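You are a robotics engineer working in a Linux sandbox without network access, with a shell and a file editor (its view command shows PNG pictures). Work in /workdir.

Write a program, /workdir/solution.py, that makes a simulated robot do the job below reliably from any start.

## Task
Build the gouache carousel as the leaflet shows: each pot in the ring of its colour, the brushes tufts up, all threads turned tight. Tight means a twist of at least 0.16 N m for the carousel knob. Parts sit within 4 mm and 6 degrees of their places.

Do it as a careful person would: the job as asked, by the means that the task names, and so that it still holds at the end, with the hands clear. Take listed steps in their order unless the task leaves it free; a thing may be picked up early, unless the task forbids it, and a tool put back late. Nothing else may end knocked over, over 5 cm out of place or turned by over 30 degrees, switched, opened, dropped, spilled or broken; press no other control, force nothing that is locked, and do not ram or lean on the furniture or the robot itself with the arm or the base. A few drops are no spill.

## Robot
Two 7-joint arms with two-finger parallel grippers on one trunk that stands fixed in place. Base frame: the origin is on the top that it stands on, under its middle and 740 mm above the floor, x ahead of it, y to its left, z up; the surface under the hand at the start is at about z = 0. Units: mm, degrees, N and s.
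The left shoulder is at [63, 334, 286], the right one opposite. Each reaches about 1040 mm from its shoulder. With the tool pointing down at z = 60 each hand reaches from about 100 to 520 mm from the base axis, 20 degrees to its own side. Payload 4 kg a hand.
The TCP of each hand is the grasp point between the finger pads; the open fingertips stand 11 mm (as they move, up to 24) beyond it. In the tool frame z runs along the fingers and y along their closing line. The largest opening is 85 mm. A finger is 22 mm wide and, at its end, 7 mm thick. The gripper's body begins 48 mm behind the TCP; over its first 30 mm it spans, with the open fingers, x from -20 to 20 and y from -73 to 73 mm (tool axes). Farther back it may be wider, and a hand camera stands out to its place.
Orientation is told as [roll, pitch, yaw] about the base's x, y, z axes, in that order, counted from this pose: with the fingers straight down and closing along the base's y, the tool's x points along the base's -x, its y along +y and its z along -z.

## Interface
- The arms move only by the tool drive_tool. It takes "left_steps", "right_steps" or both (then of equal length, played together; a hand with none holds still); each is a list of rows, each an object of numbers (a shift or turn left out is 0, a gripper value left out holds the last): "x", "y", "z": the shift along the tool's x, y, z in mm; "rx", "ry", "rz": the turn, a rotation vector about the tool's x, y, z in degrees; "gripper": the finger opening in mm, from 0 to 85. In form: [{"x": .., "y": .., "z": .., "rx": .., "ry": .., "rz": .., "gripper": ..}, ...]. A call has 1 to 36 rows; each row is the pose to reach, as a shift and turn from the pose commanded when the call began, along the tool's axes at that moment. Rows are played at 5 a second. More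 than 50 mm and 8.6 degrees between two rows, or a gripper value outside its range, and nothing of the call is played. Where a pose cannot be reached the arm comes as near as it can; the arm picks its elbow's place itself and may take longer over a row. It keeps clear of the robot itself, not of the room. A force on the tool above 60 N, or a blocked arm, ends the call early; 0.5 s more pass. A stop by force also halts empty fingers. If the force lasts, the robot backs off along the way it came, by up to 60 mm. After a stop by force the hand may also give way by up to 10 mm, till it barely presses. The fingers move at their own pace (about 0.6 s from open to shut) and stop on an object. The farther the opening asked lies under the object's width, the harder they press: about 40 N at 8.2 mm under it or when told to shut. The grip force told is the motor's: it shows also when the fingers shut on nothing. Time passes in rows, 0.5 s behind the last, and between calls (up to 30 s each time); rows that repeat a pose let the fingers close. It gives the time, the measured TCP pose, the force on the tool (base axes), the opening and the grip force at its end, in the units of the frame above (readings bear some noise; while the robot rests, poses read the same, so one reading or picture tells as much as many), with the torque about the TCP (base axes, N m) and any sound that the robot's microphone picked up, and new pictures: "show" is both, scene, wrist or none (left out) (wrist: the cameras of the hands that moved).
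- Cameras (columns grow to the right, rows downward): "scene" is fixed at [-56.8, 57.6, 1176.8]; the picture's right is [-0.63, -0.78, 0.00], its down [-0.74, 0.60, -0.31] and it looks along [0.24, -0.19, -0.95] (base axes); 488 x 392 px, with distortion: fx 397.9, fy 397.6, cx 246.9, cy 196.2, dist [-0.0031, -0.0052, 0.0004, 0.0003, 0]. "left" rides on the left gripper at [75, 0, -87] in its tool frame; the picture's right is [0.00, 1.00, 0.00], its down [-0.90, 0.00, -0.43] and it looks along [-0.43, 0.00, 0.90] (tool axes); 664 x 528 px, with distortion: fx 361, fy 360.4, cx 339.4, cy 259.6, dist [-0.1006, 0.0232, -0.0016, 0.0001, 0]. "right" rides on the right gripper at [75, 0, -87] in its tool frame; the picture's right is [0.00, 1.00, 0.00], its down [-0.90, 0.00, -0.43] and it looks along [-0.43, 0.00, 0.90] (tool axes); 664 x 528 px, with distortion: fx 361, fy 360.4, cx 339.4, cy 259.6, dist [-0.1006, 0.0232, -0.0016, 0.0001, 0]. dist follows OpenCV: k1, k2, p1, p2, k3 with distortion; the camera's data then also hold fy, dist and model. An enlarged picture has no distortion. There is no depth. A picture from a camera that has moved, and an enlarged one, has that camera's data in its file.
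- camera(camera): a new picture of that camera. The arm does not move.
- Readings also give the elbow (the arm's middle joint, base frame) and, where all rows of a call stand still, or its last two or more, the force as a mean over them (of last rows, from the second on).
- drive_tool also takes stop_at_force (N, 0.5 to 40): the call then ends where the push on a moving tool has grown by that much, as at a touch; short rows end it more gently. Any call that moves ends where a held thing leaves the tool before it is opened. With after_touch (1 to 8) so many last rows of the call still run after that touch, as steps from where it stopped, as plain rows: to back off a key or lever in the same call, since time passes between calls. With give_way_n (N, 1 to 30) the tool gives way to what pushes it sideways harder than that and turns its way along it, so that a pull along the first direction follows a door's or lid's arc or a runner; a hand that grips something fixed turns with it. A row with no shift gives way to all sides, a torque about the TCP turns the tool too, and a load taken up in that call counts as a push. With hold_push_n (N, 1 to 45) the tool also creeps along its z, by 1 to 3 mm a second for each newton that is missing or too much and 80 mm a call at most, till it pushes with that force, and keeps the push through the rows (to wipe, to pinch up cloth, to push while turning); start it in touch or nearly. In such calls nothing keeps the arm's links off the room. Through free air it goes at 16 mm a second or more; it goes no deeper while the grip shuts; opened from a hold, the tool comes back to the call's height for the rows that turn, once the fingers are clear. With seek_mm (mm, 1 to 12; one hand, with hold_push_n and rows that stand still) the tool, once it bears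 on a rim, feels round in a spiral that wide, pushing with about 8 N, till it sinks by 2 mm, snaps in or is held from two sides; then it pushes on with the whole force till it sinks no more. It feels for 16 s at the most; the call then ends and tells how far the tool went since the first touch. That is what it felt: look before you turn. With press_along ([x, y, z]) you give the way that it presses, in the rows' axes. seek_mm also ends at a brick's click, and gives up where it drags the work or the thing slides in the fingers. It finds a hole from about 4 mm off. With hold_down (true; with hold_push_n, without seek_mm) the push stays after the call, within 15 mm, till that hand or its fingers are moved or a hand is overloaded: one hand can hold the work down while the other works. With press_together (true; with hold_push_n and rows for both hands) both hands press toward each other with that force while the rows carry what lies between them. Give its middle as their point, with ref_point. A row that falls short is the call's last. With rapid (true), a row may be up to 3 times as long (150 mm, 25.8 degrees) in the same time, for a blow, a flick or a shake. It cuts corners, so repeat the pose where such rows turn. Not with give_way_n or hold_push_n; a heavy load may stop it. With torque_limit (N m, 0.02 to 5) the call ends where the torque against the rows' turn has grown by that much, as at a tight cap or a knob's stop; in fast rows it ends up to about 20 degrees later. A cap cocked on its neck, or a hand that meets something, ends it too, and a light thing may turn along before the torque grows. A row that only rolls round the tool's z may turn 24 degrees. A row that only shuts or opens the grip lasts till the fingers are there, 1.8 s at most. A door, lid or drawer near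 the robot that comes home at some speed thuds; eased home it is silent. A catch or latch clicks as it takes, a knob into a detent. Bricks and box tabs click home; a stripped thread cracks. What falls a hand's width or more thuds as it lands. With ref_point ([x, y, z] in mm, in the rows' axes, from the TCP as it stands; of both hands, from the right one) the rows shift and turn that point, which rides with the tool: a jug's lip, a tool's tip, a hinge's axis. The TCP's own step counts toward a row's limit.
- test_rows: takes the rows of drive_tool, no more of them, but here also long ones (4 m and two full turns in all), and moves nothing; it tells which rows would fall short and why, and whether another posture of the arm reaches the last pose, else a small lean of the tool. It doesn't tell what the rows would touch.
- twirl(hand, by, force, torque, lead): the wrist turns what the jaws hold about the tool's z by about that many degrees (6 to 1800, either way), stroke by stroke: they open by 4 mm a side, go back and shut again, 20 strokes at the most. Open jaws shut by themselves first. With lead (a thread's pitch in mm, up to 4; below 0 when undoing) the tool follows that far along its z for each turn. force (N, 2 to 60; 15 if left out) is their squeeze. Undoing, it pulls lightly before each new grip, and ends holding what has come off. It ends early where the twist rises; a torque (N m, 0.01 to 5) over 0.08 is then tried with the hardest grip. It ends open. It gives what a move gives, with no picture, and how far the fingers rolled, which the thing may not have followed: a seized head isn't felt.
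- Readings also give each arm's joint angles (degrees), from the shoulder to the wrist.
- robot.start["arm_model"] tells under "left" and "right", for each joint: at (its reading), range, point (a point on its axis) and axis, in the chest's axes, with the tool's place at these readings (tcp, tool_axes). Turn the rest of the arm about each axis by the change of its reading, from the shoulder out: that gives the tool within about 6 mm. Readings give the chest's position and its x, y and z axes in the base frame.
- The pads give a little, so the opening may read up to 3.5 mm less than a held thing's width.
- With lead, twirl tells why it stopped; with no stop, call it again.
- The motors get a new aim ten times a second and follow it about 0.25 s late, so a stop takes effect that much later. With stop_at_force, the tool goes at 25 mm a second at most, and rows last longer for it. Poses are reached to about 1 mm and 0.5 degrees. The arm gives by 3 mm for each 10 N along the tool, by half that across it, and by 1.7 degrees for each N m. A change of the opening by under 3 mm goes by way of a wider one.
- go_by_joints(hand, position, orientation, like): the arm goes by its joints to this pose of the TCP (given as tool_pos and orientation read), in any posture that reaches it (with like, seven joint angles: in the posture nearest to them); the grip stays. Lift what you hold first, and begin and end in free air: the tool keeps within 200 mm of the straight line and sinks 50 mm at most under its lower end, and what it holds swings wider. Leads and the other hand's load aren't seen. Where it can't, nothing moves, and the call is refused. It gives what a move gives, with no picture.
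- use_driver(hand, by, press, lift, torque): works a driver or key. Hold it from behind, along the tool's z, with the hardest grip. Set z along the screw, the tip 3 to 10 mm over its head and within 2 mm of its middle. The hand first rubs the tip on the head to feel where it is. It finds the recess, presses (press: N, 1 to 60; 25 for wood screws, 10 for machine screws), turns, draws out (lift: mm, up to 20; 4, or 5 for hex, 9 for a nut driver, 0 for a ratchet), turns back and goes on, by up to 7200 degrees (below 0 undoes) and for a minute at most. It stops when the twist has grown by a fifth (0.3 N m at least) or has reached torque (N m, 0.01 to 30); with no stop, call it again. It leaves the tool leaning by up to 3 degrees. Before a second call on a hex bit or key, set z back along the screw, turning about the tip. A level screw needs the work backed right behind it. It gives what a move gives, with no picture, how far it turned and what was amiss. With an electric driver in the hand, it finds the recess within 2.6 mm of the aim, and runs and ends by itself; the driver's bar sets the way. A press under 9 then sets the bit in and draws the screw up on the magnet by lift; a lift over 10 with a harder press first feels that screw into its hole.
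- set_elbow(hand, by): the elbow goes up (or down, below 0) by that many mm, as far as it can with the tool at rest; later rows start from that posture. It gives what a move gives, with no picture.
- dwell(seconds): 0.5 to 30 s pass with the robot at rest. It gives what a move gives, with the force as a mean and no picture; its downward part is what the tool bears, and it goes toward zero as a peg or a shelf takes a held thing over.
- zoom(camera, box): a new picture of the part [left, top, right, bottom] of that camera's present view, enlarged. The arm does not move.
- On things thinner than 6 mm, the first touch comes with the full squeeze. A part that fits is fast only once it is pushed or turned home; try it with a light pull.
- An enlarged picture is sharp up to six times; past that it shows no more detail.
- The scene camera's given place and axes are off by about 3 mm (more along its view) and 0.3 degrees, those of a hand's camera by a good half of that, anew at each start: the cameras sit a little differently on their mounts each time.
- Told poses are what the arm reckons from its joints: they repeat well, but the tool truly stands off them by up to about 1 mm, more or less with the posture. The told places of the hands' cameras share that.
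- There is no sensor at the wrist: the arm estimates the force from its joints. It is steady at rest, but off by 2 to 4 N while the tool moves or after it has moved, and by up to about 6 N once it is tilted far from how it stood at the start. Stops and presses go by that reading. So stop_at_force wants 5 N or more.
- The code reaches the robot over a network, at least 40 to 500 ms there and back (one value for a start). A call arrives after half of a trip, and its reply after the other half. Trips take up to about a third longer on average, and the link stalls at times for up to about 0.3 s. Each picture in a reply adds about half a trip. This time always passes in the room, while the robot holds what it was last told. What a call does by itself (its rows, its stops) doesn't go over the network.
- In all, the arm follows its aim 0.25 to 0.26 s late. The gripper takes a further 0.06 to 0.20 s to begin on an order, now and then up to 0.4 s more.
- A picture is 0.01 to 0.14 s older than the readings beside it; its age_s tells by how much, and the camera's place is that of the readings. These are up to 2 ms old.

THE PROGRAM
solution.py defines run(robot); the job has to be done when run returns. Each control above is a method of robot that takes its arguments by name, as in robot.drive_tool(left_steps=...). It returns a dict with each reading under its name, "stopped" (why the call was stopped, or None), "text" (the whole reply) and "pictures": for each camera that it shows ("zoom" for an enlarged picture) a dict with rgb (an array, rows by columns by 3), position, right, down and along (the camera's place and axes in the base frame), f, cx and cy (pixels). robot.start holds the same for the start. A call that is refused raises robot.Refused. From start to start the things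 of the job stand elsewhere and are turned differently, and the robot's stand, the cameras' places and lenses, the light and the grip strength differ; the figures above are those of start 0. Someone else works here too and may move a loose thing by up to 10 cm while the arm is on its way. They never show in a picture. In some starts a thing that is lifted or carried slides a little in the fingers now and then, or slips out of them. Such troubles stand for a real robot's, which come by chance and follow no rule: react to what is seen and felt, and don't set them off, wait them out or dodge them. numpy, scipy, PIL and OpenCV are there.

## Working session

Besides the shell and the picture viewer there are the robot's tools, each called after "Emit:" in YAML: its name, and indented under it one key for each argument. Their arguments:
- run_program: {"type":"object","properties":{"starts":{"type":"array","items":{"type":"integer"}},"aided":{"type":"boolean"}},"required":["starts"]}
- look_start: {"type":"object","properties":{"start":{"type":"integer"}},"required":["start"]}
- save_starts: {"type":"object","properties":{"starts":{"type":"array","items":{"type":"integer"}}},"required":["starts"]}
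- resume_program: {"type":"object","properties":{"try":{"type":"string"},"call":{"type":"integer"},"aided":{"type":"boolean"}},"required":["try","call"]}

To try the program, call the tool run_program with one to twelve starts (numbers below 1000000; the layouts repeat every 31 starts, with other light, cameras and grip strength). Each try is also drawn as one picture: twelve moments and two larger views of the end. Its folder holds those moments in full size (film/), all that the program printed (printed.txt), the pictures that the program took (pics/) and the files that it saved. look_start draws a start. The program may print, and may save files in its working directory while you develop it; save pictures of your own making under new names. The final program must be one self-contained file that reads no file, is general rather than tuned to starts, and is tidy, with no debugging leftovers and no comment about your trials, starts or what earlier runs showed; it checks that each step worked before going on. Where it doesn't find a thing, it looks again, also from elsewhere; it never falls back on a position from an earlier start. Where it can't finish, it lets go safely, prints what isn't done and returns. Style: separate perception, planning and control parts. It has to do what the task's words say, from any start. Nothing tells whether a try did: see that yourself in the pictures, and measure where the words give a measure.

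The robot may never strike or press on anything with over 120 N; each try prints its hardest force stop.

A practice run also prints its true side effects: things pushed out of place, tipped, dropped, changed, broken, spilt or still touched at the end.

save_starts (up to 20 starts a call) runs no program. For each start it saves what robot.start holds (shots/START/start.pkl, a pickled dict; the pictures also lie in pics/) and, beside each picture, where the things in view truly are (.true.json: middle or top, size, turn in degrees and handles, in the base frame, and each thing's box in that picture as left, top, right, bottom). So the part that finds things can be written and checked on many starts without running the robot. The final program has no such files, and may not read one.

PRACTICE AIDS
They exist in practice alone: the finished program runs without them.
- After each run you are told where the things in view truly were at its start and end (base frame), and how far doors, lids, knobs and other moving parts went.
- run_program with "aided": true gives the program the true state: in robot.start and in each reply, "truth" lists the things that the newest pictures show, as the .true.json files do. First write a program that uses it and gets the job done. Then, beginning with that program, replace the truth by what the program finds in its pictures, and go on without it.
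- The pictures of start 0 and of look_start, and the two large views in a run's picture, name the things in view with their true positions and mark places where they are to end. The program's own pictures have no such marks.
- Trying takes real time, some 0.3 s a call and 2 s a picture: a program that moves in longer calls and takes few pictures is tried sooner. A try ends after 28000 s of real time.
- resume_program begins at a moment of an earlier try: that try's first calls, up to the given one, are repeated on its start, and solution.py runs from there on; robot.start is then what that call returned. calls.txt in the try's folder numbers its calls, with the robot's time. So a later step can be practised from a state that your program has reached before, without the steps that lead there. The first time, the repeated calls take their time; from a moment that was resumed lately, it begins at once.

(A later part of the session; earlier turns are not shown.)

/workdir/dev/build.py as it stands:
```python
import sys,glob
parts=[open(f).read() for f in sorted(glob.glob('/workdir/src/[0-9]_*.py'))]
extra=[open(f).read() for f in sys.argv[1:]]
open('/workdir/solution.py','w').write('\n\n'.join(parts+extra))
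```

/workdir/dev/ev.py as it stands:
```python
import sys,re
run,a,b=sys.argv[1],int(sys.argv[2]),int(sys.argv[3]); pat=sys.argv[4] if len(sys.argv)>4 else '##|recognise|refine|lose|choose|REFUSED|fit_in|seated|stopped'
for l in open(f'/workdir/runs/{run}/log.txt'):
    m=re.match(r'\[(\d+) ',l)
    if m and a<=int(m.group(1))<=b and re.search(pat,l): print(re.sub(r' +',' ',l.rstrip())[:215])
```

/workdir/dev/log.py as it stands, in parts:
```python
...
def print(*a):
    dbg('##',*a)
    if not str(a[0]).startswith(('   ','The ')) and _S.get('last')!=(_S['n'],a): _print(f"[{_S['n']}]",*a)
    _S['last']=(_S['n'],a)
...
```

```bash
cd /workdir && export OMP_NUM_THREADS=1 && python3 -c "
import pickle; print(sorted(pickle.load(open('dev/layouts.pkl','rb'))))"; K=$(python3 -c "
import pickle; print(*sorted(pickle.load(open('dev/layouts.pkl','rb'))))"); A=$(echo $K | cut -d' ' -f1-6); B=$(echo $K | cut -d' ' -f7-); (python3 dev/t13.py $A > /tmp/a.txt 2>&1 & python3 dev/t13.py $B > /tmp/b.txt 2>&1; wait); cat /tmp/a.txt /tmp/b.txt | cut -c1-400
```

```text
[1, 3, 4, 7, 10, 12, 15, 18, 21, 26, 29]
1 bea:l22 ora*:r2 ros*:r3 whe:l8 kno:l24 cup:l7 cup:r13 sca:r7 ora:r6 gol:l7 lem:r11 tur:r8 cob:r15/12 vio:r25/24 ros:r7 whi:l10 bla:l12 umb:l9 gre:r28/24 bru:r32/60 bru:r39/60 bru:r33/60 {'hops': 103, 'len': 7543, 'over': 1170, 'in': 181, 'off': 0} 19 s
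3 bea:l23 tur*:l5 cob*:l3 umb*:l1 gre*:r10/12 whe:l11 kno:r6 cup:r14 cup:r15/12 sca:r24/24 ora:r9 gol:r17/12 lem:r8 tur:l10 cob:l6 vio:r24/24 ros:r46/36 whi:l32/24 bla:l13 umb:l5 gre:r26/24 bru:r44/80 bru:r85/65 bru:r87/65 {'hops': 105, 'len': 6566, 'over': 1843, 'in': 808, 'off': 0} 26 s
4 bea:r26 whe:l19 kno:r9 cup:l7 cup:l11 sca:l9 ora:l6 gol:l8 lem:l9 tur:l30/24 cob:l6 vio:l6 ros:l13 whi:r8 bla:r12 umb:r7 gre:r7 bru:l35/60 bru:l33/60 bru:l40/60 {'hops': 92, 'len': 6352, 'over': 1370, 'in': 444, 'off': 0} 16 s
7 bea:r35/12 sca*:r2 cob*:r4 whi*:r3 umb*:l2 whe:l20 kno:r7 cup:l7 cup:r8 sca:r6 ora:r7 gol:l19 lem:l9 tur:l17/12 cob:l7 vio:l6 ros:l12 whi:l7 bla:l25/12 umb:l6 gre:l11 bru:l36/60 bru:l33/60 bru:l38/52 {'hops': 104, 'len': 6393, 'over': 1306, 'in': 384, 'off': 0} 25 s
10 bea:l24/12 cup*:r4 cob*:l2 umb*:l3 whe:l14 kno:r7 cup:l7 cup:r9 sca:l7 ora:r7 gol:l8 lem:l7 tur:r7 cob:r7 vio:r34/36 ros:l15 whi:r16/12 bla:l9 umb:l6 gre:r10 bru:r53/80 bru:l57/65 bru:l82/65 {'hops': 115, 'len': 7085, 'over': 1324, 'in': 350, 'off': 0} 24 s
12 bea:l24/12 whe:l16 kno:r7 cup:l5 cup:r12 sca:r33/36 ora:l11 gol:l32/24 lem:r9 tur:r7 cob:r7 vio:r7 ros:l15 whi:r16/12 bla:r8 umb:l7 gre:l11 bru:l45/60 bru:l46/60 bru:l57/60 {'hops': 99, 'len': 6840, 'over': 1183, 'in': 346, 'off': 0} 26 s
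15 bea:l22 whe:l6 kno:r12 cup:l6 cup:r7 sca:l6 ora:l6 gol:r9 lem:l11 cob:r7 vio:l9 ros:r12 whi:l8 bla:r9 umb:r7 gre:l18/12 bru:l36/60 bru:l34/60 bru:l37/52 {'hops': 96, 'len': 5853, 'over': 996, 'in': 261, 'off': 0} 15 s
18 bea:l26/12 cup*:l2 bla*:r6 bru*:l54/12 whe:l9 kno:l19 cup:l5 cup:r10 sca:r6 ora:r7 gol:r9 lem:l9 tur:r6 cob:r6 vio:l16/12 ros:r11 whi:r6 bla:r9 umb:l9 gre:r10 bru:l47/70 bru:l58/65 bru:l69/45 {'hops': 105, 'len': 6204, 'over': 1213, 'in': 235, 'off': 0} 23 s
21 bea:r28 cup*:l4 ora*:r4 whi*:r5 bla*:r2 whe:l8 kno:l18 cup:l5 cup:r7 sca:l6 ora:r7 gol:r9 lem:l17 tur:l6 cob:r12 vio:r13 ros:r10 whi:r6 bla:r6 umb:r8 gre:r9 bru:l42/52 bru:l44/60 bru:l54/65 {'hops': 109, 'len': 6178, 'over': 1112, 'in': 297, 'off': 0} 22 s
26 bea:r35/12 kno*:r4 cup*:r3 lem*:r2 vio*:l2 whe:l5 kno:r7 cup:l5 cup:r8 sca:r6 ora:r7 gol:r8 lem:r10 tur:l8 cob:l5 vio:l6 ros:l11 whi:r8 bla:r7 umb:r7 gre:l11 bru:l37/60 bru:l34/60 bru:l32/60 {'hops': 94, 'len': 5746, 'over': 1622, 'in': 578, 'off': 0} 21 s
29 bea:l23 gol*:l3 ros*:l3 whe:l22 kno:l18 cup:l6 cup:r12 sca:l7 ora:r7 gol:r8 lem:r10 tur:r8 cob:r8 vio:r5 ros:r10 whi:r16 bla:r8 umb:r6 gre:r7 bru:l32/60 bru:l33/60 bru:l40/60 {'hops': 85, 'len': 5696, 'over': 1559, 'in': 399, 'off': 0} 17 s
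```

```bash
cd /workdir && python3 dev/build.py dev/log.py && cp -r src src_v2
```

```text
(no output)
```

Emit:
run_program:
  starts: [2,5,6,8,9,11,13,14]
  aided: true

```text
start 2: the program ran to its end; ended at 1146 s after 498 calls; force stops 0; side effects: none; picture: runs/016_start2/film.png
truly, at the start (base frame, mm): bearing ring middle [51.0, 194.0, 5.0], turned -141.0 degrees; paint wheel middle [527.0, 303.0, 25.0], turned 129.0 degrees; small lemon gouache pot middle [241.0, -343.0, 20.0], turned 44.0 degrees; small gold gouache pot middle [173.0, 12.0, 20.0], turned 104.0 degrees; small orange gouache pot middle [456.0, 49.0, 20.0], turned -139.0 degrees; small scarlet gouache pot middle [495.0, -134.0, 20.0], turned -118.0 degrees; small rose gouache pot middle [440.0, -463.0, 20.0], turned -96.0 degrees; small violet gouache pot middle [219.0, -432.0, 20.0], turned 50.0 degrees; small cobalt gouache pot middle [520.0, -427.0, 20.0], turned 73.0 degrees; small turquoise gouache pot middle [62.0, -214.0, 20.0], turned -84.0 degrees; small green gouache pot middle [347.0, -352.0, 20.0], turned 146.0 degrees; small umber gouache pot middle [470.0, -48.0, 20.0], turned -77.0 degrees; small black gouache pot middle [160.0, -234.0, 20.0], turned -98.0 degrees; small white gouache pot middle [170.0, -170.0, 20.0], turned -15.0 degrees; rinsing cup middle [146.0, -68.0, 20.0], turned -79.0 degrees; rinsing cup middle [126.0, -423.0, 20.0], turned 158.0 degrees
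truly, at the end (base frame, mm): paint wheel middle [335.0, -15.0, 49.0], turned -2.0 degrees; small lemon gouache pot middle [340.0, 91.0, 50.0], turned 76.0 degrees; small gold gouache pot middle [392.0, 74.0, 50.0], turned 85.0 degrees; small orange gouache pot middle [429.0, 34.0, 50.0], turned -138.0 degrees; small scarlet gouache pot middle [441.0, -20.0, 50.0], turned -118.0 degrees; small rose gouache pot middle [424.0, -72.0, 50.0], turned -57.0 degrees; small violet gouache pot middle [384.0, -108.0, 50.0], turned 120.0 degrees; small cobalt gouache pot middle [331.0, -120.0, 50.0], turned 114.0 degrees; small turquoise gouache pot middle [278.0, -105.0, 50.0], turned 178.0 degrees; small green gouache pot middle [242.0, -63.0, 50.0], turned -144.0 degrees; small umber gouache pot middle [229.0, -9.0, 50.0], turned -47.0 degrees; small black gouache pot middle [246.0, 42.0, 50.0], turned -98.0 degrees; small white gouache pot middle [285.0, 80.0, 50.0], turned 15.0 degrees; rinsing cup middle [377.0, -46.0, 50.0], turned -49.0 degrees; rinsing cup middle [291.0, -42.0, 50.0], turned 9.0 degrees; gouache brush middle [300.0, 31.0, 119.0], turned -162.0 degrees
calls 498 t 1145.5 cpu 85

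start 5: the program ran to its end; ended at 1605 s after 605 calls; force stops 0; side effects: none; picture: runs/016_start5/film.png
truly, at the start (base frame, mm): bearing ring middle [150.0, 121.0, 5.0], turned 127.0 degrees; paint wheel middle [465.0, 333.0, 25.0], turned 11.0 degrees; small lemon gouache pot middle [249.0, -242.0, 20.0], turned 124.0 degrees; small gold gouache pot middle [310.0, -313.0, 20.0], turned -4.0 degrees; small orange gouache pot middle [186.0, -376.0, 20.0], turned 113.0 degrees; small scarlet gouache pot middle [143.0, -109.0, 20.0], turned -6.0 degrees; small rose gouache pot middle [85.0, -175.0, 20.0], turned -178.0 degrees; small violet gouache pot middle [500.0, 132.0, 20.0], turned -2.0 degrees; small cobalt gouache pot middle [275.0, -104.0, 20.0], turned 57.0 degrees; small turquoise gouache pot middle [490.0, -384.0, 20.0], turned 55.0 degrees; small green gouache pot middle [327.0, -169.0, 20.0], turned 126.0 degrees; small black gouache pot middle [108.0, 49.0, 20.0], turned -176.0 degrees; small white gouache pot middle [403.0, -372.0, 20.0], turned -60.0 degrees; rinsing cup middle [158.0, -44.0, 20.0], turned -159.0 degrees; rinsing cup middle [394.0, -117.0, 20.0], turned -3.0 degrees; gouache brush middle [178.0, 376.0, 16.0], turned -1.0 degrees
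truly, at the end (base frame, mm): paint wheel middle [335.0, 35.0, 49.0], turned -1.0 degrees; small lemon gouache pot middle [336.0, 141.0, 50.0], turned 154.0 degrees; small gold gouache pot middle [389.0, 126.0, 50.0], turned 26.0 degrees; small orange gouache pot middle [428.0, 87.0, 50.0], turned -129.0 degrees; small scarlet gouache pot middle [442.0, 34.0, 50.0], turned 33.0 degrees; small rose gouache pot middle [426.0, -19.0, 50.0], turned -78.0 degrees; small violet gouache pot middle [388.0, -58.0, 50.0], turned 7.0 degrees; small cobalt gouache pot middle [334.0, -72.0, 50.0], turned 66.0 degrees; small turquoise gouache pot middle [282.0, -56.0, 50.0], turned 125.0 degrees; small green gouache pot middle [243.0, -17.0, 50.0], turned 156.0 degrees; small umber gouache pot middle [229.0, 35.0, 50.0], turned -160.0 degrees; small black gouache pot middle [244.0, 90.0, 50.0], turned -175.0 degrees; small white gouache pot middle [282.0, 127.0, 50.0], turned 10.0 degrees; rinsing cup middle [293.0, 6.0, 50.0], turned 151.0 degrees; rinsing cup middle [378.0, 4.0, 50.0], turned 6.0 degrees; gouache brush middle [298.0, 80.0, 119.0], turned -147.0 degrees
[215] Trouble: the orange pot slipped out of the fingers
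[240] Trouble: the orange pot slipped out of the fingers
[385] Trouble: the rose pot is not where it was
[477] Trouble: the umber pot slipped out of the fingers
calls 605 t 1605.3 cpu 163

start 6: the program ran to its end; ended at 1257 s after 546 calls; force stops 0; side effects: none; picture: runs/016_start6/film.png
truly, at the start (base frame, mm): bearing ring middle [140.0, 114.0, 5.0], turned 125.0 degrees; paint wheel middle [518.0, 443.0, 25.0], turned 77.0 degrees; small gold gouache pot middle [426.0, -45.0, 20.0], turned 112.0 degrees; small orange gouache pot middle [255.0, -93.0, 20.0], turned -88.0 degrees; small rose gouache pot middle [209.0, -247.0, 20.0], turned -180.0 degrees; small violet gouache pot middle [402.0, -147.0, 20.0], turned 115.0 degrees; small cobalt gouache pot middle [481.0, 34.0, 20.0], turned -166.0 degrees; small turquoise gouache pot middle [340.0, -260.0, 20.0], turned 173.0 degrees; small green gouache pot middle [311.0, -406.0, 20.0], turned -102.0 degrees; small umber gouache pot middle [471.0, 152.0, 20.0], turned -85.0 degrees; small black gouache pot middle [251.0, -26.0, 20.0], turned 96.0 degrees; small white gouache pot middle [336.0, -119.0, 20.0], turned -25.0 degrees; rinsing cup middle [441.0, -299.0, 20.0], turned -21.0 degrees; rinsing cup middle [476.0, -148.0, 20.0], turned -44.0 degrees; gouache brush middle [185.0, 360.0, 16.0], turned 10.0 degrees; gouache brush middle [222.0, 366.0, 16.0], turned 10.0 degrees
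truly, at the end (base frame, mm): paint wheel middle [335.0, 85.0, 49.0], turned 0.0 degrees; small lemon gouache pot middle [336.0, 191.0, 50.0], turned -174.0 degrees; small gold gouache pot middle [388.0, 176.0, 50.0], turned 122.0 degrees; small orange gouache pot middle [428.0, 138.0, 50.0], turned -89.0 degrees; small scarlet gouache pot middle [442.0, 84.0, 50.0], turned 156.0 degrees; small rose gouache pot middle [428.0, 32.0, 50.0], turned -101.0 degrees; small violet gouache pot middle [389.0, -7.0, 50.0], turned 125.0 degrees; small cobalt gouache pot middle [335.0, -22.0, 50.0], turned 173.0 degrees; small turquoise gouache pot middle [283.0, -6.0, 50.0], turned -147.0 degrees; small green gouache pot middle [244.0, 32.0, 50.0], turned -23.0 degrees; small umber gouache pot middle [230.0, 85.0, 50.0], turned -56.0 degrees; small black gouache pot middle [244.0, 138.0, 50.0], turned 95.0 degrees; small white gouache pot middle [283.0, 177.0, 50.0], turned -6.0 degrees; rinsing cup middle [293.0, 55.0, 50.0], turned 24.0 degrees; rinsing cup middle [378.0, 55.0, 50.0], turned -44.0 degrees; gouache brush middle [298.0, 129.0, 119.0], turned -145.0 degrees
[47] Trouble: the bearing ring is not where it was
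[197] Trouble: the rinsing cup slipped out of the fingers
calls 546 t 1257.2 cpu 98

start 8: the program ran to its end; ended at 1201 s after 516 calls; force stops 0; side effects: none; picture: runs/016_start8/film.png
truly, at the start (base frame, mm): bearing ring middle [178.0, -167.0, 5.0], turned -176.0 degrees; paint wheel middle [479.0, 217.0, 25.0], turned -14.0 degrees; small lemon gouache pot middle [224.0, -301.0, 20.0], turned -162.0 degrees; small gold gouache pot middle [201.0, -368.0, 20.0], turned 51.0 degrees; small orange gouache pot middle [365.0, -539.0, 20.0], turned 153.0 degrees; small scarlet gouache pot middle [447.0, -429.0, 20.0], turned -105.0 degrees; small rose gouache pot middle [256.0, -460.0, 20.0], turned 127.0 degrees; small violet gouache pot middle [189.0, 16.0, 20.0], turned -25.0 degrees; small cobalt gouache pot middle [418.0, -201.0, 20.0], turned 15.0 degrees; small turquoise gouache pot middle [179.0, -486.0, 20.0], turned 10.0 degrees; small green gouache pot middle [311.0, -257.0, 20.0], turned 172.0 degrees; small umber gouache pot middle [465.0, -38.0, 20.0], turned 144.0 degrees; small black gouache pot middle [166.0, -106.0, 20.0], turned -179.0 degrees; small white gouache pot middle [428.0, -332.0, 20.0], turned 46.0 degrees; rinsing cup middle [481.0, -183.0, 20.0], turned -71.0 degrees; rinsing cup middle [478.0, -496.0, 20.0], turned 136.0 degrees
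truly, at the end (base frame, mm): paint wheel middle [335.0, -65.0, 49.0], turned 1.0 degrees; small lemon gouache pot middle [334.0, 40.0, 50.0], turned -131.0 degrees; small gold gouache pot middle [387.0, 27.0, 50.0], turned 112.0 degrees; small orange gouache pot middle [427.0, -10.0, 50.0], turned -125.0 degrees; small scarlet gouache pot middle [442.0, -63.0, 50.0], turned -54.0 degrees; small rose gouache pot middle [428.0, -117.0, 50.0], turned -173.0 degrees; small violet gouache pot middle [390.0, -157.0, 50.0], turned -15.0 degrees; small cobalt gouache pot middle [338.0, -172.0, 50.0], turned 16.0 degrees; small turquoise gouache pot middle [285.0, -157.0, 50.0], turned 101.0 degrees; small green gouache pot middle [245.0, -120.0, 50.0], turned -149.0 degrees; small umber gouache pot middle [230.0, -67.0, 50.0], turned 162.0 degrees; small black gouache pot middle [243.0, -14.0, 50.0], turned -128.0 degrees; small white gouache pot middle [281.0, 25.0, 50.0], turned 107.0 degrees; rinsing cup middle [379.0, -94.0, 50.0], turned -90.0 degrees; rinsing cup middle [293.0, -96.0, 50.0], turned -152.0 degrees; gouache brush middle [297.0, -22.0, 119.0], turned 152.0 degrees
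[84] Trouble: the wheel is not where it was
calls 516 t 1201.3 cpu 108

start 9: the program ran to its end; ended at 1426 s after 576 calls; force stops 0; side effects: none; picture: runs/016_start9/film.png
truly, at the start (base frame, mm): bearing ring middle [64.0, 177.0, 5.0], turned 142.0 degrees; paint wheel middle [522.0, 268.0, 25.0], turned -81.0 degrees; small lemon gouache pot middle [73.0, -78.0, 20.0], turned 74.0 degrees; small gold gouache pot middle [422.0, -378.0, 20.0], turned -107.0 degrees; small orange gouache pot middle [464.0, -119.0, 20.0], turned -162.0 degrees; small scarlet gouache pot middle [326.0, -517.0, 20.0], turned 133.0 degrees; small rose gouache pot middle [434.0, -466.0, 20.0], turned -18.0 degrees; small violet gouache pot middle [314.0, -192.0, 20.0], turned -175.0 degrees; small cobalt gouache pot middle [215.0, -139.0, 20.0], turned 160.0 degrees; small turquoise gouache pot middle [408.0, -293.0, 20.0], turned -101.0 degrees; small green gouache pot middle [95.0, -135.0, 20.0], turned 172.0 degrees; small umber gouache pot middle [316.0, -379.0, 20.0], turned -130.0 degrees; small black gouache pot middle [205.0, -213.0, 20.0], turned 125.0 degrees; small white gouache pot middle [160.0, 15.0, 20.0], turned -113.0 degrees; rinsing cup middle [460.0, -44.0, 20.0], turned 87.0 degrees; rinsing cup middle [496.0, -375.0, 20.0], turned -95.0 degrees
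truly, at the end (base frame, mm): paint wheel middle [335.0, -15.0, 49.0], turned 5.0 degrees; small lemon gouache pot middle [327.0, 90.0, 50.0], turned 126.0 degrees; small gold gouache pot middle [381.0, 81.0, 50.0], turned -27.0 degrees; small orange gouache pot middle [422.0, 45.0, 50.0], turned -151.0 degrees; small scarlet gouache pot middle [442.0, -6.0, 50.0], turned -147.0 degrees; small rose gouache pot middle [431.0, -60.0, 50.0], turned 23.0 degrees; small violet gouache pot middle [395.0, -102.0, 50.0], turned -176.0 degrees; small cobalt gouache pot middle [344.0, -121.0, 50.0], turned -149.0 degrees; small turquoise gouache pot middle [291.0, -111.0, 50.0], turned -60.0 degrees; small green gouache pot middle [248.0, -76.0, 50.0], turned 162.0 degrees; small umber gouache pot middle [230.0, -24.0, 50.0], turned -59.0 degrees; small black gouache pot middle [240.0, 30.0, 50.0], turned 135.0 degrees; small white gouache pot middle [275.0, 72.0, 50.0], turned -103.0 degrees; rinsing cup middle [381.0, -41.0, 50.0], turned 78.0 degrees; rinsing cup middle [296.0, -48.0, 50.0], turned -22.0 degrees; gouache brush middle [294.0, 25.0, 119.0], turned -138.0 degrees
[55] Trouble: the bearing ring stopped 36.6 mm short of its place
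[61] Trouble: the bearing ring stopped 12.3 mm short of its place
[67] Trouble: the bearing ring stopped 52.4 mm short of its place
[73] Trouble: the bearing ring stopped 51.9 mm short of its place
[79] Trouble: the bearing ring stopped 60.9 mm short of its place
[85] Trouble: the bearing ring stopped 63.3 mm short of its place
[86] Trouble: the bearing ring does not go into its place
[101] Trouble: the bearing ring is not where it was
[170] Trouble: the wheel stopped 15.8 mm short of its place
calls 576 t 1425.6 cpu 94

start 11: the program ran to its end; ended at 1155 s after 508 calls; force stops 0; side effects: none; picture: runs/016_start11/film.png
truly, at the start (base frame, mm): bearing ring middle [125.0, 23.0, 5.0], turned 171.0 degrees; paint wheel middle [517.0, 266.0, 25.0], turned -94.0 degrees; small lemon gouache pot middle [440.0, -420.0, 20.0], turned 96.0 degrees; small gold gouache pot middle [317.0, -302.0, 20.0], turned -34.0 degrees; small orange gouache pot middle [258.0, -296.0, 20.0], turned 105.0 degrees; small scarlet gouache pot middle [212.0, -229.0, 20.0], turned 174.0 degrees; small rose gouache pot middle [575.0, -569.0, 20.0], turned -175.0 degrees; small violet gouache pot middle [148.0, -139.0, 20.0], turned 123.0 degrees; small cobalt gouache pot middle [228.0, -409.0, 20.0], turned 1.0 degrees; small turquoise gouache pot middle [299.0, -429.0, 20.0], turned -80.0 degrees; small green gouache pot middle [207.0, -84.0, 20.0], turned 95.0 degrees; small umber gouache pot middle [339.0, -544.0, 20.0], turned 17.0 degrees; small black gouache pot middle [222.0, -578.0, 20.0], turned 8.0 degrees; small white gouache pot middle [467.0, -184.0, 20.0], turned -74.0 degrees; rinsing cup middle [485.0, -257.0, 20.0], turned -90.0 degrees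; rinsing cup middle [48.0, -175.0, 20.0], turned 174.0 degrees
truly, at the end (base frame, mm): paint wheel middle [335.0, -115.0, 49.0], turned -6.0 degrees; small lemon gouache pot middle [346.0, -10.0, 50.0], turned 157.0 degrees; small gold gouache pot middle [398.0, -30.0, 50.0], turned -15.0 degrees; small orange gouache pot middle [432.0, -72.0, 50.0], turned 115.0 degrees; small scarlet gouache pot middle [441.0, -127.0, 50.0], turned -128.0 degrees; small rose gouache pot middle [421.0, -177.0, 50.0], turned -136.0 degrees; small violet gouache pot middle [378.0, -212.0, 50.0], turned 163.0 degrees; small cobalt gouache pot middle [324.0, -219.0, 50.0], turned 49.0 degrees; small turquoise gouache pot middle [273.0, -200.0, 50.0], turned -31.0 degrees; small green gouache pot middle [239.0, -158.0, 50.0], turned 136.0 degrees; small umber gouache pot middle [231.0, -103.0, 50.0], turned 108.0 degrees; small black gouache pot middle [250.0, -52.0, 50.0], turned 117.0 degrees; small white gouache pot middle [292.0, -18.0, 50.0], turned -34.0 degrees; rinsing cup middle [290.0, -139.0, 50.0], turned -82.0 degrees; rinsing cup middle [374.0, -149.0, 50.0], turned -97.0 degrees; gouache brush middle [380.0, -75.0, 119.0], turned -37.0 degrees
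calls 508 t 1155.1 cpu 80

start 13: the program ran to its end; ended at 1418 s after 554 calls; force stops 0; side effects: none; picture: runs/016_start13/film.png
truly, at the start (base frame, mm): bearing ring middle [242.0, 70.0, 5.0], turned 85.0 degrees; paint wheel middle [510.0, 202.0, 25.0], turned -141.0 degrees; small lemon gouache pot middle [168.0, -342.0, 20.0], turned 162.0 degrees; small gold gouache pot middle [309.0, -469.0, 20.0], turned 1.0 degrees; small orange gouache pot middle [250.0, -249.0, 20.0], turned 11.0 degrees; small scarlet gouache pot middle [460.0, -53.0, 20.0], turned 168.0 degrees; small rose gouache pot middle [452.0, -518.0, 20.0], turned 113.0 degrees; small violet gouache pot middle [181.0, -76.0, 20.0], turned 83.0 degrees; small cobalt gouache pot middle [480.0, -302.0, 20.0], turned 125.0 degrees; small turquoise gouache pot middle [226.0, -533.0, 20.0], turned 62.0 degrees; small green gouache pot middle [331.0, -237.0, 20.0], turned 43.0 degrees; small umber gouache pot middle [215.0, -441.0, 20.0], turned -9.0 degrees; small black gouache pot middle [98.0, -105.0, 20.0], turned -43.0 degrees; small white gouache pot middle [386.0, -533.0, 20.0], turned 59.0 degrees; rinsing cup middle [212.0, -148.0, 20.0], turned 173.0 degrees; rinsing cup middle [334.0, -370.0, 20.0], turned 119.0 degrees
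truly, at the end (base frame, mm): paint wheel middle [336.0, -115.0, 49.0], turned 0.0 degrees; small lemon gouache pot middle [336.0, -9.0, 50.0], turned 105.0 degrees; small gold gouache pot middle [389.0, -23.0, 50.0], turned 42.0 degrees; small orange gouache pot middle [428.0, -63.0, 50.0], turned 72.0 degrees; small scarlet gouache pot middle [442.0, -115.0, 50.0], turned 158.0 degrees; small rose gouache pot middle [427.0, -168.0, 50.0], turned 164.0 degrees; small violet gouache pot middle [389.0, -207.0, 50.0], turned 73.0 degrees; small cobalt gouache pot middle [336.0, -221.0, 50.0], turned 146.0 degrees; small turquoise gouache pot middle [283.0, -206.0, 50.0], turned 145.0 degrees; small green gouache pot middle [244.0, -167.0, 50.0], turned 95.0 degrees; small umber gouache pot middle [230.0, -114.0, 50.0], turned 80.0 degrees; small black gouache pot middle [245.0, -62.0, 50.0], turned -33.0 degrees; small white gouache pot middle [283.0, -24.0, 50.0], turned 140.0 degrees; rinsing cup middle [378.0, -146.0, 50.0], turned -167.0 degrees; rinsing cup middle [293.0, -145.0, 50.0], turned 170.0 degrees; gouache brush middle [336.0, -57.0, 119.0], turned 150.0 degrees
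[153] Trouble: the right hand stopped short: None
[168] Trouble: the right hand stopped short: None
calls 554 t 1418.0 cpu 89

start 14: the program ran to its end; ended at 1213 s after 534 calls; force stops 0; side effects: none; picture: runs/016_start14/film.png
truly, at the start (base frame, mm): bearing ring middle [27.0, 233.0, 5.0], turned -21.0 degrees; paint wheel middle [525.0, 451.0, 25.0], turned -15.0 degrees; small lemon gouache pot middle [389.0, -118.0, 20.0], turned 18.0 degrees; small gold gouache pot middle [458.0, -250.0, 20.0], turned -47.0 degrees; small orange gouache pot middle [184.0, 169.0, 20.0], turned 175.0 degrees; small scarlet gouache pot middle [281.0, -117.0, 20.0], turned 100.0 degrees; small rose gouache pot middle [250.0, -402.0, 20.0], turned -71.0 degrees; small violet gouache pot middle [102.0, 79.0, 20.0], turned -56.0 degrees; small cobalt gouache pot middle [186.0, -354.0, 20.0], turned 121.0 degrees; small turquoise gouache pot middle [459.0, 61.0, 20.0], turned 7.0 degrees; small green gouache pot middle [112.0, -27.0, 20.0], turned -123.0 degrees; small umber gouache pot middle [174.0, -21.0, 20.0], turned -90.0 degrees; small black gouache pot middle [558.0, -302.0, 20.0], turned 109.0 degrees; small white gouache pot middle [495.0, -395.0, 20.0], turned 80.0 degrees; rinsing cup middle [327.0, -54.0, 20.0], turned -85.0 degrees; rinsing cup middle [196.0, -210.0, 20.0], turned -105.0 degrees
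truly, at the end (base frame, mm): paint wheel middle [336.0, 85.0, 49.0], turned 1.0 degrees; small lemon gouache pot middle [334.0, 190.0, 50.0], turned 40.0 degrees; small gold gouache pot middle [387.0, 178.0, 50.0], turned 15.0 degrees; small orange gouache pot middle [427.0, 140.0, 50.0], turned 126.0 degrees; small scarlet gouache pot middle [442.0, 87.0, 50.0], turned 132.0 degrees; small rose gouache pot middle [428.0, 33.0, 50.0], turned -30.0 degrees; small violet gouache pot middle [390.0, -6.0, 50.0], turned -97.0 degrees; small cobalt gouache pot middle [337.0, -22.0, 50.0], turned 62.0 degrees; small turquoise gouache pot middle [284.0, -9.0, 50.0], turned -22.0 degrees; small green gouache pot middle [246.0, 30.0, 50.0], turned -103.0 degrees; small umber gouache pot middle [230.0, 83.0, 50.0], turned -79.0 degrees; small black gouache pot middle [243.0, 137.0, 50.0], turned 89.0 degrees; small white gouache pot middle [281.0, 175.0, 50.0], turned 160.0 degrees; rinsing cup middle [379.0, 55.0, 50.0], turned -63.0 degrees; rinsing cup middle [294.0, 54.0, 50.0], turned -25.0 degrees; gouache brush middle [298.0, 128.0, 119.0], turned -146.0 degrees
[124] Trouble: the knob is not where it was
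calls 534 t 1213.5 cpu 92
```

```bash
cd /workdir && grep -h "knob resists\|Not done\|is built" runs/016_*/log.txt; python3 dev/ev.py 016_start9 44 88 '.' | grep -v "track\|camera" | cut -c1-200 | head -60
```

```text
[145 497s] ## The knob resists with 0.29 N m and is down tight
[508 1155s] ## The carousel is built.
[185 719s] ## The knob resists with 0.49 N m and is down tight
[554 1418s] ## The carousel is built.
[167 536s] ## The knob resists with 0.28 N m and is down tight
[534 1214s] ## The carousel is built.
[148 489s] ## The knob resists with 0.59 N m and is down tight
[498 1146s] ## The carousel is built.
[142 521s] ## The knob resists with 0.65 N m and is down tight
[605 1605s] ## The carousel is built.
[168 551s] ## The knob resists with 0.71 N m and is down tight
[546 1257s] ## The carousel is built.
[146 518s] ## The knob resists with 0.74 N m and is down tight
[516 1201s] ## The carousel is built.
[226 696s] ## The knob resists with 0.75 N m and is down tight
[576 1426s] ## The carousel is built.
[44 140s] drive r 4x{'x': -15.0, 'y': 1.3, 'z': 67.7, 'rx': -0.1, 'ry': -0.2} -> [62.9, 172.9, 59.3] e[ 0.2 -0.3 -0.6][ 0. -0.1 -0. ] F [0.1, -0.5, 1.8] Tz 0.21 w 67.1 0.1
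[45 142s] drive r 1x{} show=wrist -> [62.9, 172.9, 59.7] e[ 0.2 -0.3 -0.2][ 0.1 -0.1 0. ] F [0.1, -0.6, 1.7] Tz 0.2 w 67.1 0.1
[45 142s] refine [ 64.37 176.57 0. ] truth [[64.0, 177.0, 5.0]] mid [ 64.37 176.57 5. ]
[46 144s] drive r 9x{'x': -6.7, 'y': -0.6, 'z': 34.9, 'rx': 0.1, 'ry': 0.1} stop_at_force=6.0 -> [62.7, 174.0, 24.4] e[ 0.2 -0. 0. ][-0.1 -0.2 -0. ] F [-0.1, 0.1, 0.8] Tz 0.15 w 67.1 0.1
[47 146s] drive r 3x{'gripper': 44.0} -> [62.7, 174.1, 24.7] e[0.2 0.1 0.3][-0. -0.1 -0. ] F [0.0, 0.0, 0.9] Tz 0.12 w 53.4 31.1
[47 146s] lose bearing ring [ 64.37 176.57 5. ] pick
[48 148s] drive r 5x{'x': 3.8, 'y': 0.2, 'z': -19.1, 'rx': 0.1, 'ry': 0.1} stop_at_force=25.0 -> [63.1, 173.6, 43.9] e[ 0.5 -0.1 0. ][-0.2 -0.1 -0. ] F [0.0, 0.3, -2.9] Tz -0.09 w 53.4 31.2
[49 150s] drive r 5x{'x': 17.6, 'y': -0.2, 'z': -83.5, 'rx': 0.1, 'ry': 0.1} -> [62.8, 173.4, 129.3] e[ 0.4 -0.2 0.1][ 0. -0.1 -0. ] F [1.5, 0.8, -0.7] Tz 0.03 w 53.4 30.7
[50 153s] go_by r -> [332.6, -16.7, 145.6] e[ 0.5 -0.5 0.9][-0.3 0.1 0.1] F [-0.9, 1.9, -1.3] Tz -0.02 w 53.4 30.8
[51 154s] drive r 1x{} show=wrist -> [332.5, -16.5, 145.2] e[ 0.4 -0.3 0.5][-0.3 0.1 0. ] F [-0.8, 1.8, -1.5] Tz -0.01 w 53.4 30.9
[51 154s] fit_in_hand sup 0.50 d [ 1.37 -0.18 -0.54] rot [ 0. -3.39 0. ] hold [-0.81 -0.18 24.25]
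[52 156s] drive r 3x{'x': -7.4, 'y': -1.2, 'z': 22.5, 'rx': -2.1, 'ry': 3.6, 'rz': 9.8} -> [329.5, -16.1, 121.2] e[ 0.2 -0.1 0.1][-0.3 0.2 -0. ] F [0.4, 1.5, -0.5] Tz 0.23 w 53.4 30.5
[53 157s] drive r 1x{} show=wrist -> [329.5, -16.1, 121.4] e[ 0.2 -0.1 0.3][-0.2 0.2 0.1] F [0.6, 1.3, -0.3] Tz 0.24 w 53.4 30.3
[53 157s] fit_in_hand sup 0.52 d [-0.09 0.01 0.14] rot [-0. -0.26 -0. ] hold [-0.9 -0.17 24.39]
[54 158s] drive r 2x{'x': -2.4, 'y': 0.2, 'z': 8.3, 'rx': -0.2, 'ry': 0.4} -> [329.3, -16.0, 113.0] e[0.1 0.2 0.5][0. 0.1 0.1] F [-0.3, 0.4, -0.2] Tz 0.24 w 53.4 30.3
[55 163s] drive r 35x{'x': -18.7, 'y': 0.6, 'z': 66.7, 'rx': -0.2, 'ry': -0.1} stop_at_force=6.0 -> [330.3, -16.0, 80.3] e[0. 0. 0.][0. 0. 0.] F [4.2, 3.2, -1.4] Tz -0.04 w 53.4 30.6 stopped in row 18
[55 163s] TEXT right joints allow a turn about the tool's z of: [190.0, -290.0] | stopped in row 18 (right hand): the force on the tool changed by as much as was asked; the commanded pose now lies on 
[55 163s] ## Trouble: the bearing ring stopped 36.6 mm short of its place
[56 165s] drive r 6x{'x': 11.2, 'z': -43.0, 'rx': -0.2, 'ry': -0.2, 'rz': -0.1} -> [328.0, -16.4, 124.5] e[-1.4 -0.1 -0.2][-0.3 0.2 0. ] F [-0.7, 0.8, -0.5] Tz -0.22 w 53.4 29.9
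[57 166s] drive r 1x{} show=wrist -> [328.0, -16.4, 124.3] e[-1.4 -0.1 -0.4][-0.3 0.2 0. ] F [-0.9, 0.6, -0.7] Tz -0.25 w 53.4 30.4
[57 166s] fit_in_hand sup 0.52 d [ 0.03 -0.02 -0.08] rot [-0. 0.01 -0. ] hold [-0.87 -0.19 24.31]
[58 167s] drive r 2x{'x': 0.5, 'y': 0.4, 'z': 2.9, 'rx': 0.3, 'ry': 0.2, 'rz': 0.1} -> [329.9, -16.5, 122.3] e[-0.7 0. 0.2][-0. 0. 0.1] F [-1.1, 0.1, -0.4] Tz 0.0 w 53.4 30.8
[59 168s] drive r 1x{} show=wrist -> [329.8, -16.7, 122.0] e[-0.8 -0.2 -0.1][-0. 0. 0.1] F [-1.2, 0.4, -0.4] Tz -0.03 w 53.4 30.6
[59 168s] fit_in_hand sup 0.59 d [-1.98 0.1 2.22] rot [ 0. -3.94 0. ] hold [-2.85 -0.09 26.54]
[60 170s] drive r 2x{'x': -2.6, 'y': -0.6, 'z': 6.7, 'rx': -0.3, 'ry': 3.7} -> [329.3, -16.3, 115.1] e[-0.6 -0.3 0.2][-0.2 0.2 -0.2] F [-0.1, 0.4, 0.8] Tz 0.05 w 53.4 30.5
[61 177s] drive r 35x{'x': -23.1, 'y': -0.4, 'z': 65.3, 'rx': 0.3, 'ry': 0.2, 'rz': -0.2} stop_at_force=6.0 -> [329.4, -16.4, 58.1] e[0. 0. 0.][0. 0. 0.] F [2.3, 2.1, 0.5] Tz -0.05 w 53.4 30.7 stopped
[61 177s] TEXT right joints allow a turn about the tool's z of: [190.0, -300.0] | stopped in row 29 (right hand): the force on the tool changed by as much as was asked; the commanded pose now lies on 
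[61 177s] ## Trouble: the bearing ring stopped 12.3 mm short of its place
[62 179s] drive r 8x{'x': 22.9, 'z': -64.8, 'rx': 0.2, 'ry': -0.2, 'rz': 0.1} -> [329.1, -15.7, 127.8] e[0.1 0.5 1. ][0.2 0.1 0.1] F [0.3, 0.6, 0.2] Tz -0.07 w 53.0 30.8
[63 180s] drive r 1x{} show=wrist -> [329.0, -15.9, 127.5] e[-0. 0.3 0.7][0.1 0.1 0. ] F [0.2, 0.6, 0.5] Tz -0.04 w 53.0 31.3
[63 180s] fit_in_hand sup 0.63 d [ 0.05 -0.04 -0.06] rot [ 0. -0.18 0. ] hold [-2.8 -0.12 26.48]
[64 182s] drive r 2x{'x': -4.8, 'y': 0.7, 'z': 2.1, 'rx': -0.1, 'ry': 0.3} -> [325.2, -17.9, 124.2] e[-0.2 -0.4 1. ][0.1 0.4 0.1] F [0.7, 0.8, -0.4] Tz 0.07 w 53.0 30.9
[65 183s] drive r 1x{} show=wrist -> [325.3, -17.8, 124.4] e[-0.1 -0.3 1.2][0.1 0.4 0.1] F [1.0, 1.0, -0.8] Tz 0.03 w 53.0 31.1
[65 183s] fit_in_hand sup 0.63 d [-1.08 0.04 1.23] rot [-0. -2.63 -0. ] hold [-3.88 -0.09 27.71]
[66 184s] drive r 2x{'x': -3.3, 'y': -0.5, 'z': 7.7, 'rx': -0.1, 'ry': 2.9} -> [325.0, -17.3, 116.1] e[ 0.2 -0.1 1.2][0.4 0.2 0.1] F [0.8, 0.5, 0.7] Tz 0.08 w 53.0 30.9
[67 187s] drive r 35x{'x': -26.7, 'y': 0.3, 'z': 63.6, 'rx': -0.2, 'ry': -0.2} stop_at_force=6.0 -> [326.3, -16.7, 99.5] e[0. 0. 0.][0. 0. 0.] F [2.2, 1.7, 0.9] Tz 0.01 w 53.0 30.9 stopped in row 10 (
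[67 187s] TEXT right joints allow a turn about the tool's z of: [180.0, -300.0] | stopped in row 10 (right hand): the force on the tool changed by as much as was asked; the commanded pose now lies on 
[67 187s] ## Trouble: the bearing ring stopped 52.4 mm short of its place
[68 189s] drive r 4x{'x': 9.5, 'y': 0.3, 'z': -27.0, 'rx': -0.2, 'ry': -0.5, 'rz': -0.1} -> [322.6, -17.8, 128.7] e[-2.1 -0.4 0.6][-0.4 0.4 0.1] F [1.0, 1.9, -0.6] Tz -0.3 w 53.0 30.5
[69 190s] drive r 1x{} show=wrist -> [322.7, -17.8, 128.5] e[-2. -0.4 0.4][-0.4 0.4 0.1] F [0.4, 2.1, -0.7] Tz -0.3 w 53.0 30.1
[69 190s] fit_in_hand sup 0.62 d [-0.28 0.01 0.31] rot [-0. -0.91 -0. ] hold [-4.16 -0.07 28.02]
[70 192s] drive r 2x{'x': 7.0, 'y': -0.2, 'z': 6.1, 'rx': 0.3, 'ry': 1.4, 'rz': 0.2} -> [331.0, -15.6, 125.6] e[-2.3 0.1 0.5][-0.2 0.3 0.1] F [-0.8, 1.2, -1.7] Tz -0.17 w 53.0 30.3
[71 193s] drive r 1x{} show=wrist -> [331.0, -15.6, 125.7] e[-2.3 0.1 0.6][-0.2 0.3 0.1] F [-0.9, 1.7, -1.7] Tz -0.22 w 53.0 30.7
[71 193s] fit_in_hand sup 0.68 d [-0.18 0. 0.11] rot [ 0. -0.71 0. ] hold [-4.33 -0.07 28.13]
[72 194s] drive r 2x{'x': -3.7, 'y': 0.4, 'z': 8.5, 'rx': -0.2, 'ry': 0.5} -> [331.3, -16.9, 116.4] e[-2. -0.9 0.5][-0.1 0.3 0.2] F [-0.7, 1.0, -1.0] Tz 0.12 w 53.0 30.3
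[73 197s] drive r 35x{'x': -28.0, 'y': -0.9, 'z': 63.0, 'rx': -0.1} stop_at_force=6.0 -> [330.3, -16.6, 99.4] e[0. 0. 0.][0. 0. 0.] F [-2.5, 2.8, 0.0] Tz -0.03 w 53.0 30.4 stopped in row 10 (right han
[73 197s] TEXT right joints allow a turn about the tool's z of: [190.0, -300.0] | stopped in row 10 (right hand): the force on the tool changed by as much as was asked; the commanded pose now lies on 
[73 197s] ## Trouble: the bearing ring stopped 51.9 mm short of its place
[74 199s] drive r 4x{'x': 12.5, 'y': -0.6, 'z': -26.3, 'rx': -0.2, 'ry': 0.1} -> [332.5, -15.4, 128.8] e[1.5 0.6 0.3][-0.4 0.1 -0.4] F [-0.6, 1.9, -1.3] Tz -0.17 w 53.0 30.1
[75 200s] drive r 1x{} show=wrist -> [332.4, -15.5, 128.7] e[1.4 0.5 0.2][-0.4 0.1 -0.4] F [-0.5, 2.0, -1.0] Tz -0.17 w 53.0 30.7
[75 200s] fit_in_hand sup 0.73 d [-0.04 -0.04 -0.64] rot [-0. -1.09 -0. ] hold [-4.38 -0.11 27.49]
[76 201s] drive r 2x{'x': -12.5, 'y': 0.3, 'z': -1.4, 'rx': 0.5, 'ry': 1.3, 'rz': -0.2} -> [320.5, -17.6, 124.9] e[1.2 0.8 0.3][-0.1 -0.3 -0.3] F [0.2, 1.8, -1.0] Tz -0.04 w 53.0 30.6
[77 202s] drive r 1x{} show=wrist -> [320.7, -17.6, 125.0] e[1.4 0.8 0.4][-0.1 -0.2 -0.3] F [0.1, 1.9, -0.8] Tz -0.08 w 53.0 30.7
[77 202s] fit_in_hand sup 0.72 d [-0.13 -0.03 0.2 ] rot [-0. -0.25 -0. ] hold [-4.5 -0.14 27.69]
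[78 204s] drive r 2x{'x': -4.1, 'y': 0.3, 'z': 8.0, 'rx': -0.2, 'ry': -0.2} -> [320.6, -18.4, 115.5] e[ 1.6 0.3 -0.1][-0.1 0. -0.2] F [0.6, 1.7, -0.3] Tz -0.08 w 53.0 30.3
[79 206s] drive r 35x{'x': -29.0, 'y': -0.3, 'z': 62.1, 'rx': -0.1, 'ry': 0.2} stop_at_force=6.0 -> [320.2, -17.8, 107.9] e[0. 0. 0.][0. 0. 0.] F [0.5, -0.2, 1.2] Tz 0.18 w 53.0 30.6 stopped in row 6 
[79 206s] TEXT right joints allow a turn about the tool's z of: [180.0, -300.0] | stopped in row 6 (right hand): the force on the tool changed by as much as was asked; the commanded pose now lies on t
[79 206s] ## Trouble: the bearing ring stopped 60.9 mm short of its place
[80 208s] drive r 4x{'x': 8.7, 'y': 0.2, 'z': -18.1, 'rx': -0.1, 'ry': 0.2} -> [320.0, -18.4, 127.9] e[-0.5 -0.4 -0.1][ 0.1 -0.2 0. ] F [1.3, 0.2, -1.8] Tz -0.04 w 53.0 30.5
[81 209s] drive r 1x{} show=wrist -> [320.0, -18.6, 127.6] e[-0.5 -0.6 -0.4][ 0.1 -0.2 0. ] F [1.2, 0.5, -1.8] Tz 0.02 w 53.0 30.2
```

```bash
cd /workdir && python3 dev/ev.py 016_start13 143 170 '.' | cut -c1-230 | head -50
```

```text
[143 317s] drive r 1x{} show=wrist -> [335.7, -115.1, 167.2] e[-0. -0.3 -0.4][-0.1 -0.1 -0.3] F [-0.4, 0.2, 0.2] Tz 0.03 w 37.5 25.9
[143 317s] fit_in_hand sup 0.51 d [-1.1 0.04 1.16] rot [-0. 0.05 0. ] hold [-1.57 0.04 39.76]
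[143 317s] track base [ 336.08 -115.11 0.11] wheel yaw 0.24 axis [-0.05 -0.03]
[144 318s] drive r 3x{'x': 1.6, 'y': 0.3, 'z': 29.4, 'rx': 0.1, 'rz': -0.3} -> [335.4, -113.7, 137.7] e[-0. -0.5 -0.6][-0.1 -0.2 -0.1] F [-0.8, 0.1, 0.8] Tz 0.14 w 37.5 25.6
[145 319s] drive r 1x{} show=wrist -> [335.4, -113.6, 138.0] e[-0. -0.4 -0.3][-0.1 -0.2 -0.1] F [-0.7, -0.3, -0.5] Tz 0.1 w 37.5 26.0
[145 319s] fit_in_hand sup 0.56 d [-0.72 -0.15 0.5 ] rot [-0. -0.09 0. ] hold [-2.29 -0.11 40.26]
[145 319s] track base [ 335.8 -115.26 0.19] wheel yaw 0.25 axis [-0.07 -0. ]
[146 321s] drive r 2x{'x': 0.7, 'y': -0.1, 'z': 8.6, 'rx': 0.1, 'ry': 0.1, 'rz': 0.2} -> [334.7, -112.6, 129.8] e[-0.4 -0. 0.1][0.2 0.1 0.1] F [0.0, 1.5, 0.6] Tz 0.11 w 37.5 25.4
[147 323s] drive r 9x{'x': -0.6, 'y': 0.3, 'z': 15.3, 'rx': -0.2, 'ry': -0.4, 'rz': 0.2} stop_at_force=6.0 -> [334.6, -113.6, 120.9] e[0. 0. 0.][0. 0. 0.] F [0.1, 2.4, 0.8] Tz 0.29 w 37.5 25.8 stopped in row 7 (righ
[147 323s] TEXT right joints allow a turn about the tool's z of: [320.0, -180.0] | stopped in row 7 (right hand): the force on the tool changed by as much as was asked; the commanded pose now lies on the row's line,
[148 390s] twirl r by=1800.0 force=20.0 torque=0.3 lead=1.25 -> [335.0, -115.3, 118.5] e[0. 0. 0.][0. 0. 0.] F [0.2, 1.1, 2.4] Tz -0.06 w 56.4 0.1
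[148 390s] TEXT fingers rolled: 1020.0 | strokes: 6
[149 394s] dwell r seconds=3.0 -> [335.0, -115.2, 118.5] e[0. 0. 0.][0. 0. 0.] F [-0.4, -0.1, 2.5] Tz -0.06 w 56.4 0.1
[150 396s] drive r 10x{'x': 0.3, 'y': 2.1, 'z': 4.1, 'rx': 0.8, 'ry': -0.7, 'rz': 60.0} -> [335.3, -116.2, 116.7] e[ 0.2 -3.2 2.2][ 0.1 -0.2 28.8] F [-1.2, 1.6, 2.2] Tz -0.1 w 56.4 0.1
[151 455s] twirl r by=1800.0 force=20.0 torque=0.3 lead=1.25 -> [335.5, -115.1, 109.5] e[0. 0. 0.][0. 0. 0.] F [0.2, 1.4, 1.2] Tz 0.03 w 56.4 0.0
[151 455s] TEXT fingers rolled: 700.0 | strokes: 5
[152 458s] dwell r seconds=3.0 -> [335.5, -115.1, 109.6] e[0. 0. 0.][0. 0. 0.] F [-0.2, 2.2, 2.3] Tz 0.02 w 56.4 0.0
[153 460s] drive r 8x{'x': 1.0, 'y': 1.8, 'z': -4.9, 'rx': 0.2, 'ry': 0.9, 'rz': 48.4} -> [334.7, -116.1, 111.4] e[-0.4 -3.1 -3.1][-0.2 -0.5 28.9] F [-0.2, 1.9, 1.1] Tz 0.03 w 56.4 0.0
[153 460s] ## Trouble: the right hand stopped short: None
[154 462s] drive r 4x{'x': -0.3, 'z': -35.0} -> [334.5, -116.5, 147.0] e[-0.7 -3.2 -2.4][-0. -0.5 28.9] F [0.4, 0.8, -0.2] Tz 0.0 w 56.4 0.0
[155 463s] drive r 4x{'x': -0.2, 'z': -35.0} -> [334.2, -118.6, 181.4] e[-1.1 -5.1 -3. ][-0. -0.5 29.4] F [-1.5, 1.0, 0.8] Tz 0.05 w 56.4 0.0
[156 471s] go_by r -> [249.0, -233.2, 123.7] e[-0.2 -0. 0.3][0.1 0.1 0. ] F [0.2, -0.4, 0.3] Tz 0.04 w 56.4 0.2
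[157 478s] go_by r -> [335.5, -115.4, 168.6] e[-0.3 -0.1 0.3][0. 0.2 0.1] F [-0.2, 1.3, 0.8] Tz -0.12 w 56.4 0.0
[158 479s] drive r 1x{} show=wrist -> [335.6, -115.3, 168.6] e[-0.2 -0. 0.3][0. 0.2 0. ] F [-0.6, 0.9, 0.7] Tz -0.17 w 56.4 0.0
[159 482s] drive r 13x{'x': -0.1, 'y': 0.4, 'z': 55.3, 'rx': -0.2, 'ry': -0.1} stop_at_force=6.0 -> [335.7, -115.3, 112.7] e[-0.5 -0.1 -0.4][-0.3 0.1 -0. ] F [-0.7, 1.4, 0.9] Tz 0.19 w 56.4 0.1
[160 522s] twirl r by=-360.0 force=20.0 torque=0.3 lead=-1.25 -> [335.3, -115.4, 114.4] e[0. 0. 0.][0. 0. 0.] F [-0.5, 1.0, 0.4] Tz -0.02 w 55.2 0.1
[160 522s] TEXT fingers rolled: -360.0 | strokes: 4
[161 526s] dwell r seconds=3.0 -> [335.3, -115.4, 114.3] e[0. 0. 0.][0. 0. 0.] F [-0.1, 1.5, 0.5] Tz -0.08 w 55.2 0.0
[162 587s] twirl r by=1800.0 force=20.0 torque=0.3 lead=1.25 -> [335.1, -115.1, 113.2] e[0. 0. 0.][0. 0. 0.] F [1.6, 0.8, 0.3] Tz 0.13 w 55.5 0.1 the twist at the wrist rose to the torque asked for
[162 587s] TEXT fingers rolled: 776.0 | strokes: 6 | stopped: the twist at the wrist rose to the torque asked for
[163 591s] dwell r seconds=3.0 -> [335.1, -115.1, 113.2] e[0. 0. 0.][0. 0. 0.] F [1.9, 1.1, 0.5] Tz -0.01 w 55.5 0.1
[164 596s] drive r 24x{'x': 0.1, 'y': -0.7, 'z': -0.1, 'rx': -1.3, 'ry': 0.7, 'rz': 155.7} -> [335.4, -117.1, 113.3] e[-0.4 -1.8 -0. ][ 0. 0.1 28.8] F [-0.6, 1.1, 1.9] Tz 0.11 w 55.5 0.0
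[165 597s] drive r 3x{} -> [336.4, -116.2, 113.4] e[ 0.6 -0.9 0.1][ 0.2 -0.1 28.8] F [3.7, 5.5, 1.8] Tz 0.01 w 37.5 28.7
[166 599s] drive r 3x{'rz': 3.0} -> [336.5, -116.4, 113.4] e[ 0.7 -1.1 0.1][ 0.3 -0.1 31.5] F [4.9, 8.6, 0.8] Tz 0.34 w 37.5 28.8
[167 600s] drive r 2x{'gripper': 55.5} -> [336.5, -116.3, 113.3] e[ 0.7 -1. -0. ][ 0.2 0. 31.6] F [-0.7, 1.4, 0.6] Tz 0.07 w 55.5 0.1
[167 600s] twist 0.230
[168 601s] drive r 6x{'x': 1.4, 'y': 0.4, 'z': -55.0, 'ry': -0.2, 'rz': 28.6} -> [336.5, -116.3, 113.4] e[ 0.7 -2.5 -55. ][ 0.5 0. 60.2] F [-1.0, 1.2, 1.0] Tz 0.05 w 55.5 0.0
[168 601s] ## Trouble: the right hand stopped short: None
[169 604s] drive r 4x{'x': 0.1, 'z': -35.0} -> [335.7, -117.1, 148.4] e[ -0.1 -3.6 -55. ][ 0.5 0. 60.2] F [0.1, 2.1, -0.3] Tz -0.09 w 55.5 0.0
[170 610s] go_by r -> [395.3, -202.7, 115.5] e[-0.4 -0.3 -0.6][-0.1 -0. 0. ] F [-0.5, 1.7, 1.3] Tz 0.1 w 55.5 0.1 cpu3.5
```

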